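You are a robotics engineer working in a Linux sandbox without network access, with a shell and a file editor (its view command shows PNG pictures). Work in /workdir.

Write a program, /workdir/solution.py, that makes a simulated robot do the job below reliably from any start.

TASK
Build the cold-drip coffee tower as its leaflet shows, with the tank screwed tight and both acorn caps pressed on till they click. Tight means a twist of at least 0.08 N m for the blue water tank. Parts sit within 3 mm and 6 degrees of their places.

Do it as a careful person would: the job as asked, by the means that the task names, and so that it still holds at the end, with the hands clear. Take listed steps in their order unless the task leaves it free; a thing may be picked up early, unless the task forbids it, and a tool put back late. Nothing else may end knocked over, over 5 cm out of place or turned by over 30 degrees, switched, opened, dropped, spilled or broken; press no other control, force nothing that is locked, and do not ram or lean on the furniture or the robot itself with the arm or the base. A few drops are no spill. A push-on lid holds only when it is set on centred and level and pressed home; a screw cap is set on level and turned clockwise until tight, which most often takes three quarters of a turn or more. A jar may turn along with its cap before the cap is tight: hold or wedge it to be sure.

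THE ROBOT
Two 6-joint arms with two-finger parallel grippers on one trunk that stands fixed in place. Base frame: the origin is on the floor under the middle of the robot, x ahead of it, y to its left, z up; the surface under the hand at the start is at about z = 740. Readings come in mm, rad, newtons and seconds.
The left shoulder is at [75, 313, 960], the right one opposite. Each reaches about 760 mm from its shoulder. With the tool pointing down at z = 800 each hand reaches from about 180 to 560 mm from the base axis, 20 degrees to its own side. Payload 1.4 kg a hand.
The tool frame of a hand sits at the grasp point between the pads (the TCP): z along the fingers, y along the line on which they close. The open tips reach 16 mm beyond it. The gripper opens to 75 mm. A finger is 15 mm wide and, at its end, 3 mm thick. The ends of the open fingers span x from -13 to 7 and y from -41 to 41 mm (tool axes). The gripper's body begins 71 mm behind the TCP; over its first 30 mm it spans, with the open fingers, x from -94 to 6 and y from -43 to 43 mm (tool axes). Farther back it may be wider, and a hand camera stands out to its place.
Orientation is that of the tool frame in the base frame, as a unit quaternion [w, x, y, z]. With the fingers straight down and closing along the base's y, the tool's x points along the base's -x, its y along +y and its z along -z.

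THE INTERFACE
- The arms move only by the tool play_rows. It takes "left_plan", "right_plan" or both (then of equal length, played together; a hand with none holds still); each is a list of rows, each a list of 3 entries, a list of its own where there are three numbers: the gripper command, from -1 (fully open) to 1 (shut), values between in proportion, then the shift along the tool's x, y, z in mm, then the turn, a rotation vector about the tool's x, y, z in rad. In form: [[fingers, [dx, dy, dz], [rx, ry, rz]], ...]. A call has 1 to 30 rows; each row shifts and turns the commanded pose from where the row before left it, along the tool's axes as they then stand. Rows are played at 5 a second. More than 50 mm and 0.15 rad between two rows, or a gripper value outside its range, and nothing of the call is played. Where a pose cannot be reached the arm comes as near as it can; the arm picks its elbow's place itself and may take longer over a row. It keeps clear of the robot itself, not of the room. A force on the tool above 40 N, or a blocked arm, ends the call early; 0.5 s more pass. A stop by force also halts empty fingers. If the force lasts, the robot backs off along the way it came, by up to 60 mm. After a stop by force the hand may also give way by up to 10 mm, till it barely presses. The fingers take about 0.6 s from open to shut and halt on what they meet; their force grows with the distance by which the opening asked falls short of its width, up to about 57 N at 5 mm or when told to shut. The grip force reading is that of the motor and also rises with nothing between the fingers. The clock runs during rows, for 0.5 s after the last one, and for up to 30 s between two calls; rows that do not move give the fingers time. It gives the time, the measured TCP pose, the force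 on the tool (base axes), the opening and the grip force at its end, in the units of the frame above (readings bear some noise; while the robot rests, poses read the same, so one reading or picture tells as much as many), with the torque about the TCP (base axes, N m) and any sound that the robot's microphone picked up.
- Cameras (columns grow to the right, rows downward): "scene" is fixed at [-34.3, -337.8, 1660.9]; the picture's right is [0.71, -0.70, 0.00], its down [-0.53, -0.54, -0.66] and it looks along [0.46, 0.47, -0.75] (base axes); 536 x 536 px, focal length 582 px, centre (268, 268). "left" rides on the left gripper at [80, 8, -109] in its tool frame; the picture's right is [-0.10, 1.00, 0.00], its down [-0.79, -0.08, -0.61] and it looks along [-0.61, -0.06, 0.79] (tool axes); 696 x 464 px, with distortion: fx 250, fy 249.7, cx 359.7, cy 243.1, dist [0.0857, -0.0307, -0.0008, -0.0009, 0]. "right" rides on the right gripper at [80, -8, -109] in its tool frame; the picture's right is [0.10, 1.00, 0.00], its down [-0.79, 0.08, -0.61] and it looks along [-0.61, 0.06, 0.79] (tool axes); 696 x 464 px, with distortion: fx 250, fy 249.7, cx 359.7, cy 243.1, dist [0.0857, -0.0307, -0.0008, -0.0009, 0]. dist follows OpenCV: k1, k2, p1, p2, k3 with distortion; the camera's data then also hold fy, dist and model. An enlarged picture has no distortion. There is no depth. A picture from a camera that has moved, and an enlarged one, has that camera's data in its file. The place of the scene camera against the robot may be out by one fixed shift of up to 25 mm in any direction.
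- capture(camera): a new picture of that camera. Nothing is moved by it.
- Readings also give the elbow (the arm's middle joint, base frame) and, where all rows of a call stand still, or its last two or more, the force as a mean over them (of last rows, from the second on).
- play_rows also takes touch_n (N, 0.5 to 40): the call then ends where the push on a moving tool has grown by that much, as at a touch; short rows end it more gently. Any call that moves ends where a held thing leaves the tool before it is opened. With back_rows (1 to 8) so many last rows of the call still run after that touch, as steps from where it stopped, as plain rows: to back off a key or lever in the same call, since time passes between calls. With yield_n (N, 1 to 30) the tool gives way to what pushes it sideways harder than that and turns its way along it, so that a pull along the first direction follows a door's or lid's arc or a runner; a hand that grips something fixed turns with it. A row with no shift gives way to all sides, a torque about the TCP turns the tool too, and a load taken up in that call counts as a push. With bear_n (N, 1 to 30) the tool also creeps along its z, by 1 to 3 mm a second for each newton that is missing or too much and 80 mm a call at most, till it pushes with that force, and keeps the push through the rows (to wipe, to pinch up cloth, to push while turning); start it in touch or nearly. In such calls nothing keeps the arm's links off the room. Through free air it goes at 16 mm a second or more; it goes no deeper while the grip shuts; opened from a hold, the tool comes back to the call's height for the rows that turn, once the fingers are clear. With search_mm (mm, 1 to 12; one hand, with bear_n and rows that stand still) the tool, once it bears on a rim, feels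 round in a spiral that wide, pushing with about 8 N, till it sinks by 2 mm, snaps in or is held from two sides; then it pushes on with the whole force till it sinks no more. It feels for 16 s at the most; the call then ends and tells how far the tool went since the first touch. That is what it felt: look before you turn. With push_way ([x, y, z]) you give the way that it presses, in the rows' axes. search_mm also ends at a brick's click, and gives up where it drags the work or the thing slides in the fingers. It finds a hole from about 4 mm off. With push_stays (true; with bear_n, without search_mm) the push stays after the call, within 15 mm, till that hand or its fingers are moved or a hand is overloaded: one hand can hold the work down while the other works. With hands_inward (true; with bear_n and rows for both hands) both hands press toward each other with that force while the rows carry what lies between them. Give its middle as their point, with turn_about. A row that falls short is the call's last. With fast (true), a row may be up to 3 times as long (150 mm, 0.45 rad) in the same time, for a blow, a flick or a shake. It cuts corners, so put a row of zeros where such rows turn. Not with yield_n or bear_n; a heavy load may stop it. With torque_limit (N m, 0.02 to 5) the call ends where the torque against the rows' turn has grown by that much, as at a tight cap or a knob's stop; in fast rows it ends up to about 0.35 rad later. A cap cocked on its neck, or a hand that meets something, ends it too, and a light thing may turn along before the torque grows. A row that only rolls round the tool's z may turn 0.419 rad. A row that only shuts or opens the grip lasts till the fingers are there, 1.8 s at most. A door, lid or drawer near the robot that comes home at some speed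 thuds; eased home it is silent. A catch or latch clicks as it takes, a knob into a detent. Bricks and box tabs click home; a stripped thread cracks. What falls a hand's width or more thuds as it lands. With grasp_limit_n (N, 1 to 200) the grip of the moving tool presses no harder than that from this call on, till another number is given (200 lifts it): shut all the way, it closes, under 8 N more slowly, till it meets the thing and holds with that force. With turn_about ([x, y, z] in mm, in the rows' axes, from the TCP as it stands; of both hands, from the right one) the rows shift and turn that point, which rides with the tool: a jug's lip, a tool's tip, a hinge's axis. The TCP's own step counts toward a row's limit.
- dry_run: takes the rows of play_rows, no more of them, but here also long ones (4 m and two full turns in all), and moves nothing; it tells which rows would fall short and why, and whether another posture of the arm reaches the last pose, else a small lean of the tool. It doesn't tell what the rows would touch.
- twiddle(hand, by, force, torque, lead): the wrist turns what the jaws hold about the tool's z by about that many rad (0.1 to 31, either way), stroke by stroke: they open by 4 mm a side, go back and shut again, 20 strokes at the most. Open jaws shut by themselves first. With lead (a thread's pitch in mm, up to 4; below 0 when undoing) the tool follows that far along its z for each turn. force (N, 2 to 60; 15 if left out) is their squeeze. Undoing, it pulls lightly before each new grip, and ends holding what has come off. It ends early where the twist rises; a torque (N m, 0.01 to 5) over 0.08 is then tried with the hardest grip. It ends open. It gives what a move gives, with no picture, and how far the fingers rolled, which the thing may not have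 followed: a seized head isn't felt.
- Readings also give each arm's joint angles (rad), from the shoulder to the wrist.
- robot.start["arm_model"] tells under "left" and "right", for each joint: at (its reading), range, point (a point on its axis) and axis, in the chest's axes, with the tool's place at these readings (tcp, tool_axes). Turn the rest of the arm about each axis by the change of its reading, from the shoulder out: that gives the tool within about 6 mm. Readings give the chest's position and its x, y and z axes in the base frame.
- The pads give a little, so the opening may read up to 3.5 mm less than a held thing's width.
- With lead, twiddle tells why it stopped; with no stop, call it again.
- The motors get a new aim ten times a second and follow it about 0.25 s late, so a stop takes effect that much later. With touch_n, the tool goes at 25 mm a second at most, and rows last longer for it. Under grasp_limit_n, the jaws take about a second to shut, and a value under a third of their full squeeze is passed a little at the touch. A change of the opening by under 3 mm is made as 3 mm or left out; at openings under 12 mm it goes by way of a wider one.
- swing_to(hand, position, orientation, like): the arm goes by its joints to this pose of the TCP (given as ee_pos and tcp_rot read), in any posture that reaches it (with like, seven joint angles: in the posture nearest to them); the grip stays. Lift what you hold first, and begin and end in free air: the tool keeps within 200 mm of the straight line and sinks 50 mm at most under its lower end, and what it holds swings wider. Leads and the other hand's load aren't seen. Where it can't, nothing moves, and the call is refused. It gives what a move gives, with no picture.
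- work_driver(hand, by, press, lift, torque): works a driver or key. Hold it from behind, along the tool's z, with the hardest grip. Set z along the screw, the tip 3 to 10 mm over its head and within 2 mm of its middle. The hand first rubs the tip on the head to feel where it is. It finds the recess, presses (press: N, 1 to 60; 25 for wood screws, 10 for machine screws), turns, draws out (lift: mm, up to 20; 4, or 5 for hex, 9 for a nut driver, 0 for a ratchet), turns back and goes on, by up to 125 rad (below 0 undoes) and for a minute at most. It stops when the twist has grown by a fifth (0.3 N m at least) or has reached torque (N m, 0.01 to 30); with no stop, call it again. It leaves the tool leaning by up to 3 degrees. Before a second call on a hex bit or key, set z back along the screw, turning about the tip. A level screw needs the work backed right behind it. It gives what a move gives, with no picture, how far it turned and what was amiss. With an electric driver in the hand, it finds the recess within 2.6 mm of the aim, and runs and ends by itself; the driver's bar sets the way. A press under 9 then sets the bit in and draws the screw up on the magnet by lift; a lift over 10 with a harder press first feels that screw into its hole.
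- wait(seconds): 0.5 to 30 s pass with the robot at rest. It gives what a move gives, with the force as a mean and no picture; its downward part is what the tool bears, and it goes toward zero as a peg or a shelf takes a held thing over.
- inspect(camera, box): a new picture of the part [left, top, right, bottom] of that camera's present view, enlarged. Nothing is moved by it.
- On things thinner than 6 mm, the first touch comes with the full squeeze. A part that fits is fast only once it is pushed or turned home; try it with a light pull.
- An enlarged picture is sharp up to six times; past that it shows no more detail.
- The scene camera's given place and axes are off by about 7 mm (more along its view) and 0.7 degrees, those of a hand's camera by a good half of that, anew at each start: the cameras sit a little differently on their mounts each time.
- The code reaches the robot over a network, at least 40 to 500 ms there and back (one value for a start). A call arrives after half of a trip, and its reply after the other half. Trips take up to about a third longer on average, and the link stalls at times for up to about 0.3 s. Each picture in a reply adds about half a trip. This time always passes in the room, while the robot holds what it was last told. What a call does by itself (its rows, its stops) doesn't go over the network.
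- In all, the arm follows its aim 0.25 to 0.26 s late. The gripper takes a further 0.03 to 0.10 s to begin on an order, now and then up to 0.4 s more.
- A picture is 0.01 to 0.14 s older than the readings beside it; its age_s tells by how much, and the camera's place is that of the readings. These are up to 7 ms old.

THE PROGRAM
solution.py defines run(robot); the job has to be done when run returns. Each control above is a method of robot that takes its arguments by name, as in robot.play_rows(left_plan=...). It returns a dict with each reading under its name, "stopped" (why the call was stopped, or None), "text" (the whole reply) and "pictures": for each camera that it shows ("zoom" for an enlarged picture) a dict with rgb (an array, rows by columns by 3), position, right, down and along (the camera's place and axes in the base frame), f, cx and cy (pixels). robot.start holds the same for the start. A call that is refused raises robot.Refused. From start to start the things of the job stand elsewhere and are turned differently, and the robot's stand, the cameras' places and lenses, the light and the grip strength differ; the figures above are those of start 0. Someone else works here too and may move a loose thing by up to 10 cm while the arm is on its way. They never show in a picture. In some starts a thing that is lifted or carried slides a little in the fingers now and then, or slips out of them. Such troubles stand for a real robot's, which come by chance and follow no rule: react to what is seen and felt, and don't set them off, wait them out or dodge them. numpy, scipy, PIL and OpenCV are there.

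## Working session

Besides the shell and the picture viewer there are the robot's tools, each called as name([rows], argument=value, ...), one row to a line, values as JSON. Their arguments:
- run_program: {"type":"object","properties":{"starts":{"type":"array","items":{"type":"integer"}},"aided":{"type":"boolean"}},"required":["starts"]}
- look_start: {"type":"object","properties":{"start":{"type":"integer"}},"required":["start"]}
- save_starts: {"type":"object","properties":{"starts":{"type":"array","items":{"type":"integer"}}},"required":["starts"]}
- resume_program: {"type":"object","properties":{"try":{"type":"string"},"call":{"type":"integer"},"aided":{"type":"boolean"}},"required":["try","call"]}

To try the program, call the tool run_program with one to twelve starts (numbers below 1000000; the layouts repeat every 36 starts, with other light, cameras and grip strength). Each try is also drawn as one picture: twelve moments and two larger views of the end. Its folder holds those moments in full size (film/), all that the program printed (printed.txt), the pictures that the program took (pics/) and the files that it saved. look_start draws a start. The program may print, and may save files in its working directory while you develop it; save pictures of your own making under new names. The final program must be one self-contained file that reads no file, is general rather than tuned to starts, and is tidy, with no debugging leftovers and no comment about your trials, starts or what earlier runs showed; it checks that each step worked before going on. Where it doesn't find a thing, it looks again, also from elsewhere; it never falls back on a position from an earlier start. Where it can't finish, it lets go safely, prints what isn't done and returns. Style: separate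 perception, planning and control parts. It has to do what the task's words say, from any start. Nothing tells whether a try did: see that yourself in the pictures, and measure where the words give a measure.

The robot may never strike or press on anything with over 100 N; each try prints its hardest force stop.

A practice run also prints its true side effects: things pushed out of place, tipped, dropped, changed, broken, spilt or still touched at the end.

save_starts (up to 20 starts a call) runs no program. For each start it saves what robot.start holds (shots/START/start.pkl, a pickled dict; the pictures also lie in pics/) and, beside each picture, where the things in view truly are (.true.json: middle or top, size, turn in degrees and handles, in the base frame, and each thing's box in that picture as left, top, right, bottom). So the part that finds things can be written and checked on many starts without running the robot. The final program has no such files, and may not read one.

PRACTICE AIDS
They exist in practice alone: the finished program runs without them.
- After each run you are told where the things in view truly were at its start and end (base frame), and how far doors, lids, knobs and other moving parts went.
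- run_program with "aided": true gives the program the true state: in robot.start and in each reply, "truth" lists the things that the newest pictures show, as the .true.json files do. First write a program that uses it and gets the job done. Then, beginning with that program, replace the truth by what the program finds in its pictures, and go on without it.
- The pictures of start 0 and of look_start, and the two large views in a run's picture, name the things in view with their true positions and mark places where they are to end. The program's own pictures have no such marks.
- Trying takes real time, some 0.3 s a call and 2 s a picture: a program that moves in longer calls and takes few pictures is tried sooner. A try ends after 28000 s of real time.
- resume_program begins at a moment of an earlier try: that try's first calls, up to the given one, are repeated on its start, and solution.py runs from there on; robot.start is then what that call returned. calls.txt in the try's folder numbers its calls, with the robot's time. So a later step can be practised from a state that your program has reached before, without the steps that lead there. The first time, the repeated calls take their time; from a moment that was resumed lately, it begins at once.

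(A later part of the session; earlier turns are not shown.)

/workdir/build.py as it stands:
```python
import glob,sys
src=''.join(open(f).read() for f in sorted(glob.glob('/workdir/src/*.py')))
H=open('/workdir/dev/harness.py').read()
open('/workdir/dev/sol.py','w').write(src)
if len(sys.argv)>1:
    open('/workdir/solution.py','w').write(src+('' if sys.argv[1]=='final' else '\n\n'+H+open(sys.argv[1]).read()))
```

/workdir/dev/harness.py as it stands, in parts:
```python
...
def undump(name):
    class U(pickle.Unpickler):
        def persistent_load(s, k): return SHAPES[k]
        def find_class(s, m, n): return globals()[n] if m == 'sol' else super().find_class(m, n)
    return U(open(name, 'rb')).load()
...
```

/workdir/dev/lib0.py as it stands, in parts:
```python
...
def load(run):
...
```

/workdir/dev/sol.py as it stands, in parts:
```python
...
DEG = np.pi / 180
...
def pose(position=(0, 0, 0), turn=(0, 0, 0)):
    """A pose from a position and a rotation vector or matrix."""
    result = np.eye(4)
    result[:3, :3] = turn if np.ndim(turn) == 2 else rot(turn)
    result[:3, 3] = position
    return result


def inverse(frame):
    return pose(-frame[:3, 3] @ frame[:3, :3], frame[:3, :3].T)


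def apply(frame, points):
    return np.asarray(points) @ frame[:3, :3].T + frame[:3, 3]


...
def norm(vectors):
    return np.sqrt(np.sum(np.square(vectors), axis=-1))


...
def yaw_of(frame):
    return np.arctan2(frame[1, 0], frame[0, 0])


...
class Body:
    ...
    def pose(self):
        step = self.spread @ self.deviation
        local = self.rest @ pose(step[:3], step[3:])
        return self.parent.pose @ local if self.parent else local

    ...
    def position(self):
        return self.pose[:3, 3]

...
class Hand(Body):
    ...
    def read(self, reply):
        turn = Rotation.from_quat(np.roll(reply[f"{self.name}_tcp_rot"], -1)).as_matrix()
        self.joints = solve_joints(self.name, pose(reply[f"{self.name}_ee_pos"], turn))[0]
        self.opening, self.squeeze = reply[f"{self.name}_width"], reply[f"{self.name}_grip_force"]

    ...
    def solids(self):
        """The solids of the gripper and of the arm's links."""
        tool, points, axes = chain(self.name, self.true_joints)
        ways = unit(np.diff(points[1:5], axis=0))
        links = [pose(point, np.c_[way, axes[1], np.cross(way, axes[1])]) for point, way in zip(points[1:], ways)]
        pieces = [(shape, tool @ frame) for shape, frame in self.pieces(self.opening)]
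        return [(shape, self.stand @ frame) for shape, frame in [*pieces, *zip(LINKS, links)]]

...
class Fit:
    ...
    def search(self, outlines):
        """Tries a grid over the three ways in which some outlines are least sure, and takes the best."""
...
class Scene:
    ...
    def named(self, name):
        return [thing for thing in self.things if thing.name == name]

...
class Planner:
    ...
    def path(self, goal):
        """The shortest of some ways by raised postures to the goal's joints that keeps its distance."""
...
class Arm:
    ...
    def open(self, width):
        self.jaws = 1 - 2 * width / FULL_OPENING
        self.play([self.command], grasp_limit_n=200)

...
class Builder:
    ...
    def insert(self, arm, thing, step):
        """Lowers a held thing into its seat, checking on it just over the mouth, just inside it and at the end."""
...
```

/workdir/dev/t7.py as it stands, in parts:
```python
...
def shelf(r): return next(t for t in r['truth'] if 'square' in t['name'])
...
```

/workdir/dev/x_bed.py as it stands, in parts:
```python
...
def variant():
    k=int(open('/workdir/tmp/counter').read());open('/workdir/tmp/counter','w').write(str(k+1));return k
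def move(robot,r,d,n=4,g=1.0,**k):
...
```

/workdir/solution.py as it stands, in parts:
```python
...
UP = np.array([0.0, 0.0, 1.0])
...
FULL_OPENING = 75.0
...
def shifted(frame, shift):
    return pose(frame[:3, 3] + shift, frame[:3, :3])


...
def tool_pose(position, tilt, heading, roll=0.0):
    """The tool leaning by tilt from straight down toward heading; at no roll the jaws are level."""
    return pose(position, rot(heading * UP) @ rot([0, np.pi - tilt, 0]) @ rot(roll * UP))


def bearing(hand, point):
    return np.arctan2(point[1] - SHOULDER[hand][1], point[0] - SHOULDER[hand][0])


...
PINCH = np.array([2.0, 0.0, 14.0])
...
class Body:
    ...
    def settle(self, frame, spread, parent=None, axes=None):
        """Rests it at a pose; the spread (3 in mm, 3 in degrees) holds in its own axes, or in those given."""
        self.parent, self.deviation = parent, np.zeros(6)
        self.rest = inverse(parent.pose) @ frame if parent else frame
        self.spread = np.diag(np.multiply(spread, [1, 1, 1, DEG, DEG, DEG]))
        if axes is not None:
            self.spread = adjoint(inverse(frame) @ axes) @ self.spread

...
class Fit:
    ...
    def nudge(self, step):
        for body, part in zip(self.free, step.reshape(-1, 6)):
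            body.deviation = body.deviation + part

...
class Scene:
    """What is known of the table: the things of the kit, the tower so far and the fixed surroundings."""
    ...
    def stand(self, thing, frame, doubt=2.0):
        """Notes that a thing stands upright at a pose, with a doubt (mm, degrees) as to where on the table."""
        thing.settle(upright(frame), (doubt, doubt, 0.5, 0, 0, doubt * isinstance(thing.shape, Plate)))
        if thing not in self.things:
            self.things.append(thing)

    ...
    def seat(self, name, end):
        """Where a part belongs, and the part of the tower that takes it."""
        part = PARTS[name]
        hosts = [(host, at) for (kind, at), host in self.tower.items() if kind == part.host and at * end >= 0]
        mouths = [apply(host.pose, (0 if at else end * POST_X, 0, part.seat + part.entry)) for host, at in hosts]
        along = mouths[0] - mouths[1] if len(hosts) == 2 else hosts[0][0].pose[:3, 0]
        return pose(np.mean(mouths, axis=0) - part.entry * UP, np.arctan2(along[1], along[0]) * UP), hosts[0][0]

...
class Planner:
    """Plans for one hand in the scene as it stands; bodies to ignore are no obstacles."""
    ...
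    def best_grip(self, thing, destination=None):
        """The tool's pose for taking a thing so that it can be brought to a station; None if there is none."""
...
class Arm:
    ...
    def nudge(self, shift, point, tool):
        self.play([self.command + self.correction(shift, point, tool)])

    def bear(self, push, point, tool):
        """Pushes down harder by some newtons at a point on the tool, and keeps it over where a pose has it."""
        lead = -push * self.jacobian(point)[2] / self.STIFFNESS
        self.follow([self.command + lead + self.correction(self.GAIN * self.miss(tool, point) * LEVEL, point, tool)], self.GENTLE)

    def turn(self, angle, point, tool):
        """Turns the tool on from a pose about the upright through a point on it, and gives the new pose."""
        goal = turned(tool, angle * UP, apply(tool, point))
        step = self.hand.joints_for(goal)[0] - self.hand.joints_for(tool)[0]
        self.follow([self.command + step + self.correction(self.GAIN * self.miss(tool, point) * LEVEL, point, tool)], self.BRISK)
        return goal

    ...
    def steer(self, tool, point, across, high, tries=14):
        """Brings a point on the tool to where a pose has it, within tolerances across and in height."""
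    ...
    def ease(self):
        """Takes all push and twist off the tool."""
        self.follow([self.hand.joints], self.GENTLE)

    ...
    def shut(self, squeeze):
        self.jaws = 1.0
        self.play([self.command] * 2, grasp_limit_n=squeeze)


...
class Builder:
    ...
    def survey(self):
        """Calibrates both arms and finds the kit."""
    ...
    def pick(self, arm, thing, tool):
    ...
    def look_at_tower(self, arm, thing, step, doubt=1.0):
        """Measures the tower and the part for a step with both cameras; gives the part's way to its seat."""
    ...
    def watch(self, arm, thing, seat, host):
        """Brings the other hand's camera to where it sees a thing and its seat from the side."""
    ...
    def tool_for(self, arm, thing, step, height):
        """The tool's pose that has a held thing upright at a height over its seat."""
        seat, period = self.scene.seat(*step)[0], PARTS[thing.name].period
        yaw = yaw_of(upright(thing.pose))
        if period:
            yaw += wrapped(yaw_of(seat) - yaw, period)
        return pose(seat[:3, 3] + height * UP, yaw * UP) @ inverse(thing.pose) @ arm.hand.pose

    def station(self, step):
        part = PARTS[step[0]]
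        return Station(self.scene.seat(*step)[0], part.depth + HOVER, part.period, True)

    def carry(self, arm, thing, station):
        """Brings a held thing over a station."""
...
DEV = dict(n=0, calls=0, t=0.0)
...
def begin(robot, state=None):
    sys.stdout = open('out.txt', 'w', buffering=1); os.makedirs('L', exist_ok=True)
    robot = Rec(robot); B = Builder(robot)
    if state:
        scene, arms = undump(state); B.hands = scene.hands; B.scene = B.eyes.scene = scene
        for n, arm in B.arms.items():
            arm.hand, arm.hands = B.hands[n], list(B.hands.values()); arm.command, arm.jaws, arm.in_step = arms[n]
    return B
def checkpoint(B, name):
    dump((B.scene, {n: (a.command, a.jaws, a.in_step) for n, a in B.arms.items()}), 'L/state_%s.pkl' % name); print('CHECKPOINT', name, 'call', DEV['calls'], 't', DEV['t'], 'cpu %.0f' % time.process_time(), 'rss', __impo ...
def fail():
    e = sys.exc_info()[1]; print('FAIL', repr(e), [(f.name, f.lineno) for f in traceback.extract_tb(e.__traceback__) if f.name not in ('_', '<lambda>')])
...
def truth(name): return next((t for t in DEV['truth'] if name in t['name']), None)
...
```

```bash
cd /workdir; for s in 17 13 14 7 11 0 4 6 53 47; do echo "== $s"; grep -E "QUIET|BOOM|FAIL|trying|press" runs/048_start$s/out.txt | cut -c1-110 | head -8; done
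```

```text
== 17
the square-hole shelf isn't where it should be; trying again
QUIET bare |3,0,0 |0,1,0 |0,1,0 |0,1,0 |2,1,0 |1,0,0 |0,1,0 |2,0,0 |0,0,0 |-1,0,0 |0,-1,0 |2,-1,0 |-3,0,0 |-1,
   press True 18 N snap -1.3,-0.2,-1.1 -1.7,1.2,-1.9 -1.9,1.5,-2.4 -1.6,0.7,-3.0 -1.0,1.0,-3.9
   press True 18 N snap -1.3,0.7,-1.8 -1.8,-0.1,-2.4 -1.4,1.0,-3.6 -2.2,0.7,-4.7 -1.8,0.4,-5.5
BOOM caps cycle 4 call 679
FAIL Boom() [('run', 2065), ('on_valve', 2056), ('harsh', 2049), ('move', 2043), ('do', 2038)]
== 13
QUIET bare |4,1,0 |0,1,0 |0,0,0 move:2/7 g0:0/9 |1,0,0 |0,0,0 |0,0,0 g45:32/11 move:8/12 g0:22/9 |13,-7,19 |12
   press True 15 N snap -0.2,-1.6,-1.8 -0.1,-0.4,-2.3 0.8,-0.0,-3.0 0.3,0.5,-3.8
   press True 12 N snap -0.4,-0.1,-2.2 0.3,-0.3,-2.6 -0.8,-0.3,-3.2
FAIL Setback("the valve isn't seen at the tower") [('run', 2065), ('on_valve', 2055), ('look_at_tower', 1691)]
== 14
the left arm stopped: stopped in row 6 (left hand): the held thing left the tool; the commanded pose is now th
not found: square-hole shelf; trying again
not found: square-hole shelf; trying again
not found: square-hole shelf; trying again
FAIL Setback("the square-hole shelf can't be put in") [('run', 2064), ('do', 2061), ('accomplish', 1914)]
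== 7
BOOM bare cycle 19 call 454
FAIL Boom() [('run', 2064), ('on_valve', 2056), ('harsh', 2049), ('grip', 2042), ('do', 2038)]
== 11
the left arm stopped: stopped in row 8 (left hand): the held thing left the tool; the commanded pose is now th
QUIET bare |1,1,2 |1,1,0 |1,1,0 |1,1,0 |1,1,0 |1,1,0 |1,1,0 |2,1,0 |1,1,0 |1,1,0 |3,0,0 |3,0,0 |1,0,0 |0,0,0 |
   press True 12 N snap 1.9,-0.7,-1.6 0.3,0.1,-1.9 0.0,0.1,-2.3
   press True 12 N snap 0.5,0.2,-2.6 -0.3,-0.1,-3.1 0.1,0.2,-3.5
BOOM caps cycle 21 call 689
FAIL Boom() [('run', 2065), ('on_valve', 2056), ('harsh', 2049), ('grip', 2042), ('do', 2038)]
== 0
QUIET bare |1,1,1 |1,1,0 |0,0,0 |1,0,0 |1,0,0 |1,0,0 |0,-1,0 |1,-1,0 |1,-1,0 |1,-1,0 |3,-2,0 |3,-2,0 |1,-1,0 |
   press True 15 N snap -0.0,0.1,-2.2 -0.1,0.5,-3.1 -0.5,-0.1,-4.0 -0.5,-0.4,-4.6
   press True 15 N snap -0.5,-0.1,-2.7 -0.5,-0.4,-3.9 -0.9,-0.3,-5.4 -1.3,-0.1,-6.4
BOOM caps cycle 17 call 608
FAIL Boom() [('run', 2065), ('on_valve', 2056), ('harsh', 2049), ('move', 2043), ('do', 2038)]
== 4
BOOM bare cycle 19 call 537
FAIL Boom() [('run', 2064), ('on_valve', 2056), ('harsh', 2049), ('grip', 2042), ('do', 2038)]
== 6
BOOM bare cycle 16 call 438
FAIL Boom() [('run', 2064), ('on_valve', 2056), ('harsh', 2049), ('move', 2043), ('do', 2038)]
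== 53
the square-hole shelf isn't where it should be; trying again
QUIET bare |2,2,1 |1,2,0 |0,2,0 |1,1,0 |2,2,0 |0,1,0 |0,1,0 |2,1,0 |2,1,0 |0,1,0 |2,1,0 |2,1,0 |0,1,0 |1,1,0 |
   press True 15 N snap 2.2,-0.1,-1.0 1.8,0.1,-1.6 -0.4,-0.1,-2.4 -0.8,-0.8,-3.1
   press True 15 N snap -1.3,0.1,-1.8 -1.7,-0.3,-2.9 -2.5,0.4,-3.3 -2.7,-0.1,-4.3
BOOM caps cycle 19 call 697
FAIL Boom() [('run', 2065), ('on_valve', 2056), ('harsh', 2049), ('grip', 2042), ('do', 2038)]
== 47
BOOM bare cycle 12 call 431
FAIL Boom() [('run', 2064), ('on_valve', 2056), ('harsh', 2049), ('grip', 2042), ('do', 2038)]
```

```bash
cd /workdir && python3 - <<'EOF'
import sys; sys.path.insert(0,'dev')
import lib0,numpy as np
for s in (17,7,11,0,4,6,53,47):
    L=lib0.load('runs/048_start%d'%s); print('==',s)
    b=L[0]['r']['truth'][0]; y=np.radians(b['yaw']); R=np.array([[np.cos(y),np.sin(y)],[-np.sin(y),np.cos(y)]])
    for n in range(len(L)-4,len(L)):
        e=L[n]; r=e['r']; row=e['kw'].get('left_plan',[[0,[0,0,0]]])[0]
        P=np.array(r['left_ee_pos'])
        print(n,'dt%.1f'%(r['time_s']-L[n-1]['r']['time_s']),'g%.1f'%row[0],'mv' if any(row[1]) else '  ','hand %d,%d,%d'%(*np.rint(R@(P[:2]-b['centre'][:2])),P[2]),'w%.1f'%r['left_width'],'F%.0f'%np.linalg.norm(r['left_wrist_force']),' '.join('%s:%d,%d,%d/%d'%(t['name'].split()[-1][:1],*np.rint(R@(np.array(t['centre'][:2])-b['centre'][:2])),t['centre'][2],t['tilt']) for t in r['truth'] if any(k in t['name'] for k in ('post','shelf','valve'))),r.get('heard',''),(r['stopped'] or '')[:40])
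EOF
```

```text
== 17
676 dt2.9 g1.0    hand -2,-3,975 w27.2 F0 p:-64,0,813/0 p:64,0,813/0 s:0,0,855/0 p:-64,0,912/0 p:64,0,912/0 s:0,0,951/0 v:1,0,948/0  
677 dt1.1 g1.0 mv hand -2,-1,974 w27.2 F8 p:-64,0,813/0 p:64,0,813/0 s:0,1,855/1 p:-64,1,913/1 p:64,1,913/1 s:2,2,951/0 v:2,2,948/0  
678 dt2.2 g-0.2    hand -1,-2,975 w45.2 F1 p:-64,0,813/0 p:64,0,813/0 s:0,0,855/0 p:-64,0,912/0 p:64,0,912/0 s:1,0,951/0 v:1,0,948/0  
679 dt1.2 g-0.2 mv hand 0,1,976 w45.2 F3 p:-65,-4,813/5 p:63,-5,813/5 s:-1,-8,855/5 p:-66,-14,913/7 p:62,-15,913/7 s:-2,-19,951/7 v:-2,-18,948/7  
== 7
451 dt1.0 g-0.2 mv hand -4,-2,971 w45.1 F2 p:-64,0,813/0 p:63,1,813/0 s:0,1,855/0 p:-65,1,912/0 p:63,1,912/0 s:0,1,951/0 v:-1,1,948/0  
452 dt2.6 g1.0    hand -4,-3,972 w27.4 F1 p:-64,0,813/0 p:63,1,813/0 s:0,1,855/0 p:-66,1,912/0 p:63,1,913/0 s:-1,1,951/0 v:-2,0,948/0  
453 dt1.0 g1.0 mv hand -5,-1,971 w27.4 F5 p:-65,1,813/1 p:63,1,813/1 s:0,1,855/1 p:-65,2,913/1 p:63,2,913/1 s:-2,2,951/0 v:-2,2,948/0  
454 dt1.2 g-0.2    hand -4,3,973 w45.1 F2 p:-62,3,814/4 p:66,4,814/5 s:4,7,856/5 p:-57,12,913/8 p:71,14,913/9 s:9,18,952/3 v:9,18,951/3  
== 11
686 dt1.1 g1.0 mv hand -4,2,967 w27.4 F6 p:-64,1,813/0 p:64,1,813/0 s:0,2,855/0 p:-64,2,913/0 p:64,2,913/0 s:0,3,951/0 v:0,3,948/0  
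687 dt1.2 g-0.2    hand -4,2,967 w45.5 F4 p:-64,0,813/0 p:64,1,813/0 s:0,1,855/0 p:-64,1,912/0 p:64,1,912/0 s:0,1,951/0 v:-1,1,948/0  
688 dt1.1 g-0.2 mv hand -3,2,966 w45.5 F3 p:-64,1,813/0 p:64,1,813/0 s:0,1,855/0 p:-64,1,913/0 p:64,2,913/0 s:0,2,951/0 v:-1,2,948/0  
689 dt1.2 g1.0    hand -2,5,971 w42.6 F1 p:-64,-2,813/2 p:64,-2,813/2 s:-1,-4,855/2 p:-66,-6,913/4 p:62,-8,913/5 s:-3,-11,951/4 v:-3,-11,953/9  stopped in row 1 (left hand): the force 
== 0
605 dt2.5 g1.0    hand 4,0,984 w27.2 F4 p:-64,0,813/0 p:64,0,813/0 s:1,0,855/0 p:-64,0,912/0 p:65,1,912/0 s:0,1,951/0 v:0,1,948/0  
606 dt0.9 g1.0 mv hand 4,-1,984 w27.2 F5 p:-64,-1,813/0 p:64,0,813/0 s:1,-1,855/0 p:-64,-1,913/0 p:64,0,913/0 s:0,0,951/0 v:0,0,948/0  
607 dt1.1 g-0.2    hand 4,-2,984 w45.2 F4 p:-64,-1,813/0 p:64,0,813/0 s:1,-1,855/0 p:-64,0,912/0 p:64,0,912/0 s:1,0,951/0 v:0,0,948/0  
608 dt1.1 g-0.2 mv hand 5,2,990 w45.2 F1 p:-63,-1,813/1 p:65,1,813/1 s:2,-1,855/0 p:-60,0,914/2 p:67,1,913/1 s:5,1,952/1 v:5,1,951/6  stopped in row 1 (left hand): the force 
== 4
534 dt0.8 g1.0 mv hand -3,2,976 w27.4 F8 p:-63,0,813/1 p:64,0,813/1 s:0,1,855/1 p:-64,2,913/1 p:64,2,913/1 s:0,2,951/0 v:1,2,948/0  
535 dt1.1 g-0.2    hand -5,3,976 w45.1 F4 p:-64,0,813/0 p:65,0,813/0 s:1,0,855/0 p:-65,0,912/0 p:65,0,912/0 s:1,0,951/0 v:1,0,948/0  
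536 dt0.8 g-0.2 mv hand -4,1,976 w45.1 F4 p:-64,0,813/0 p:65,0,813/0 s:1,0,855/0 p:-65,0,912/0 p:65,0,912/0 s:1,0,951/0 v:1,0,948/0  
537 dt3.3 g1.0    hand -2,3,978 w0.0 F3 p:-66,-3,813/3 p:62,-3,813/4 s:-4,-5,856/4 p:-71,-12,913/8 p:57,-11,913/8 s:-10,-16,952/5 v:-10,-16,949/5  stopped in row 2 (left hand): the held t
== 6
435 dt2.4 g1.0    hand -1,0,972 w27.5 F1 p:-64,0,813/0 p:64,1,813/0 s:1,0,855/0 p:-64,0,913/0 p:64,1,913/0 s:0,1,951/0 v:0,0,948/0  
436 dt1.1 g1.0 mv hand -1,3,972 w27.5 F8 p:-64,0,813/0 p:64,1,813/0 s:1,0,855/0 p:-64,1,913/0 p:65,2,913/0 s:0,1,951/0 v:1,2,948/1  
437 dt2.0 g-0.2    hand 0,2,973 w45.5 F1 p:-64,0,813/0 p:64,0,813/0 s:1,0,855/0 p:-63,0,912/0 p:64,1,912/0 s:0,0,951/0 v:0,1,948/0  
438 dt1.1 g-0.2 mv hand 1,4,979 w45.5 F2 p:-62,4,813/4 p:66,3,813/4 s:3,7,855/5 p:-61,12,913/6 p:67,11,913/6 s:3,16,951/6 v:3,16,948/6  stopped in row 1 (left hand): the force 
== 53
694 dt1.0 g1.0 mv hand -3,0,974 w27.3 F4 p:-64,0,813/0 p:63,1,813/0 s:0,1,855/0 p:-64,1,913/0 p:63,2,913/0 s:-1,1,951/0 v:0,2,948/0  
695 dt1.6 g-0.2    hand -3,0,974 w45.2 F0 p:-64,0,813/0 p:64,0,813/0 s:0,0,855/0 p:-64,0,912/0 p:63,1,912/0 s:0,0,951/0 v:-1,1,948/0  
696 dt1.0 g-0.2 mv hand -2,-1,974 w45.2 F3 p:-64,0,813/0 p:64,0,813/0 s:0,0,855/0 p:-64,1,912/0 p:63,1,912/0 s:0,1,951/0 v:-1,1,948/0  
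697 dt1.2 g1.0    hand 18,86,1033 w36.9 F5 p:-400,-485,1119/47 p:-121,754,2671/110 s:-173,-939,52/129 p:1693,-1210,2713/104 p:1950,-1031,384/91 s:3131,1330,1047/99 v:-169,150,765/38 pop, pop, thud, thud, thud, thud stopped in row 1 (left hand): the force 
== 47
428 dt0.9 g1.0 mv hand -2,1,967 w27.6 F1 p:-64,1,813/0 p:64,1,813/0 s:0,1,855/0 p:-64,2,913/1 p:64,2,913/1 s:0,2,951/1 v:1,3,948/1  
429 dt1.2 g-0.2    hand -2,1,967 w45.6 F2 p:-64,0,813/0 p:64,1,813/0 s:0,0,855/0 p:-64,0,912/0 p:64,1,912/0 s:0,1,951/0 v:0,1,948/0  
430 dt0.9 g-0.2 mv hand -3,1,967 w45.4 F4 p:-64,0,813/0 p:64,1,813/0 s:0,1,855/0 p:-64,1,913/0 p:64,2,913/0 s:0,1,951/0 v:0,2,948/0  
431 dt1.3 g1.0    hand 0,3,971 w39.6 F5 p:-63,4,814/5 p:65,4,813/4 s:1,7,855/5 p:-61,16,913/9 p:67,16,913/9 s:4,22,951/9 v:4,22,948/9  stopped in row 1 (left hand): the force 
```

```bash
cd /workdir && python3 build.py && cat > dev/near.py <<'EOF'
import sys,re,os; sys.path.insert(0,'/workdir/dev')
exec(open('/workdir/dev/sol.py').read()); exec(open('/workdir/dev/harness.py').read())
for s in (17,7,11,0,4,6,53,47,13):
    d='/workdir/runs/048_start%d'%s; L=lib0.load(d); txt=open(d+'/out.txt').read()
    for label in ('bare','caps'):
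        m=re.search(r'CHECKPOINT %s call (\d+)'%label,txt)
        if not m: continue
        scene,_=undump(d+'/L/state_%s.pkl'%label); h=scene.hands['left']; top=scene.tower['square-hole shelf',0]; out=[]
        n=int(m.group(1))+1
        while n<len(L) and L[n]['tag']['where'][0]=='harsh':
            h.read(L[n]['r']); P=np.vstack([apply(f,sh.skin) for sh,f in h.solids()])
            out.append('%.0f'%(P[:,2][norm(P[:,:2]-top.position[:2])<60].min()-956)); n+=1
        print(s,label,'BOOM' if n==len(L) else '','head %.0f'%((np.arctan2(h.pose[1,2],h.pose[0,2])-yaw_of(top.pose))/DEG%180),' '.join(out[4::4]),'| last',*out[-3:])
EOF
python3 dev/near.py 2>&1 | cut -c1-200 | head -30
```

```text
17 bare  head 47 2 8 5 6 5 5 4 3 2 4 5 2 2 4 5 2 2 2 2 2 2 2 | last 3 3 2
17 caps BOOM head 48 1 1 1 1 3 | last 1 2 3
7 bare BOOM head 80 1 2 1 1 2 1 1 1 2 1 2 2 2 1 2 1 1 1 1 | last 2 1 4
11 bare  head 57 4 4 2 3 3 3 5 6 6 5 6 3 2 4 5 3 2 4 5 3 4 2 | last 3 2 2
11 caps BOOM head 57 2 1 1 2 2 1 1 1 2 1 2 2 2 2 2 2 2 2 2 2 2 | last 2 2 6
0 bare  head 41 1 1 1 4 4 4 2 5 5 5 4 2 1 2 3 2 2 2 2 3 2 3 | last 2 2 3
0 caps BOOM head 42 1 1 1 1 1 1 1 1 1 1 1 1 1 1 1 1 1 7 | last 2 1 7
4 bare BOOM head 50 1 2 1 2 2 1 1 1 1 1 2 2 1 1 1 2 2 1 1 | last 2 1 4
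6 bare BOOM head 36 2 2 2 2 2 6 3 8 4 3 3 3 2 2 2 7 9 | last 2 2 9
53 bare  head 48 7 3 5 8 8 7 7 8 7 10 10 6 5 6 10 9 3 4 5 7 5 6 | last 5 4 6
53 caps BOOM head 58 2 1 2 1 1 2 1 1 2 2 2 3 1 2 1 2 1 1 1 | last 2 1 82
47 bare BOOM head 57 2 2 1 2 2 5 2 2 2 1 1 1 | last 2 1 7
13 bare  head 101 2 1 4 2 2 1 2 2 2 2 2 3 2 1 2 1 2 2 1 2 2 2 | last 2 2 2
```

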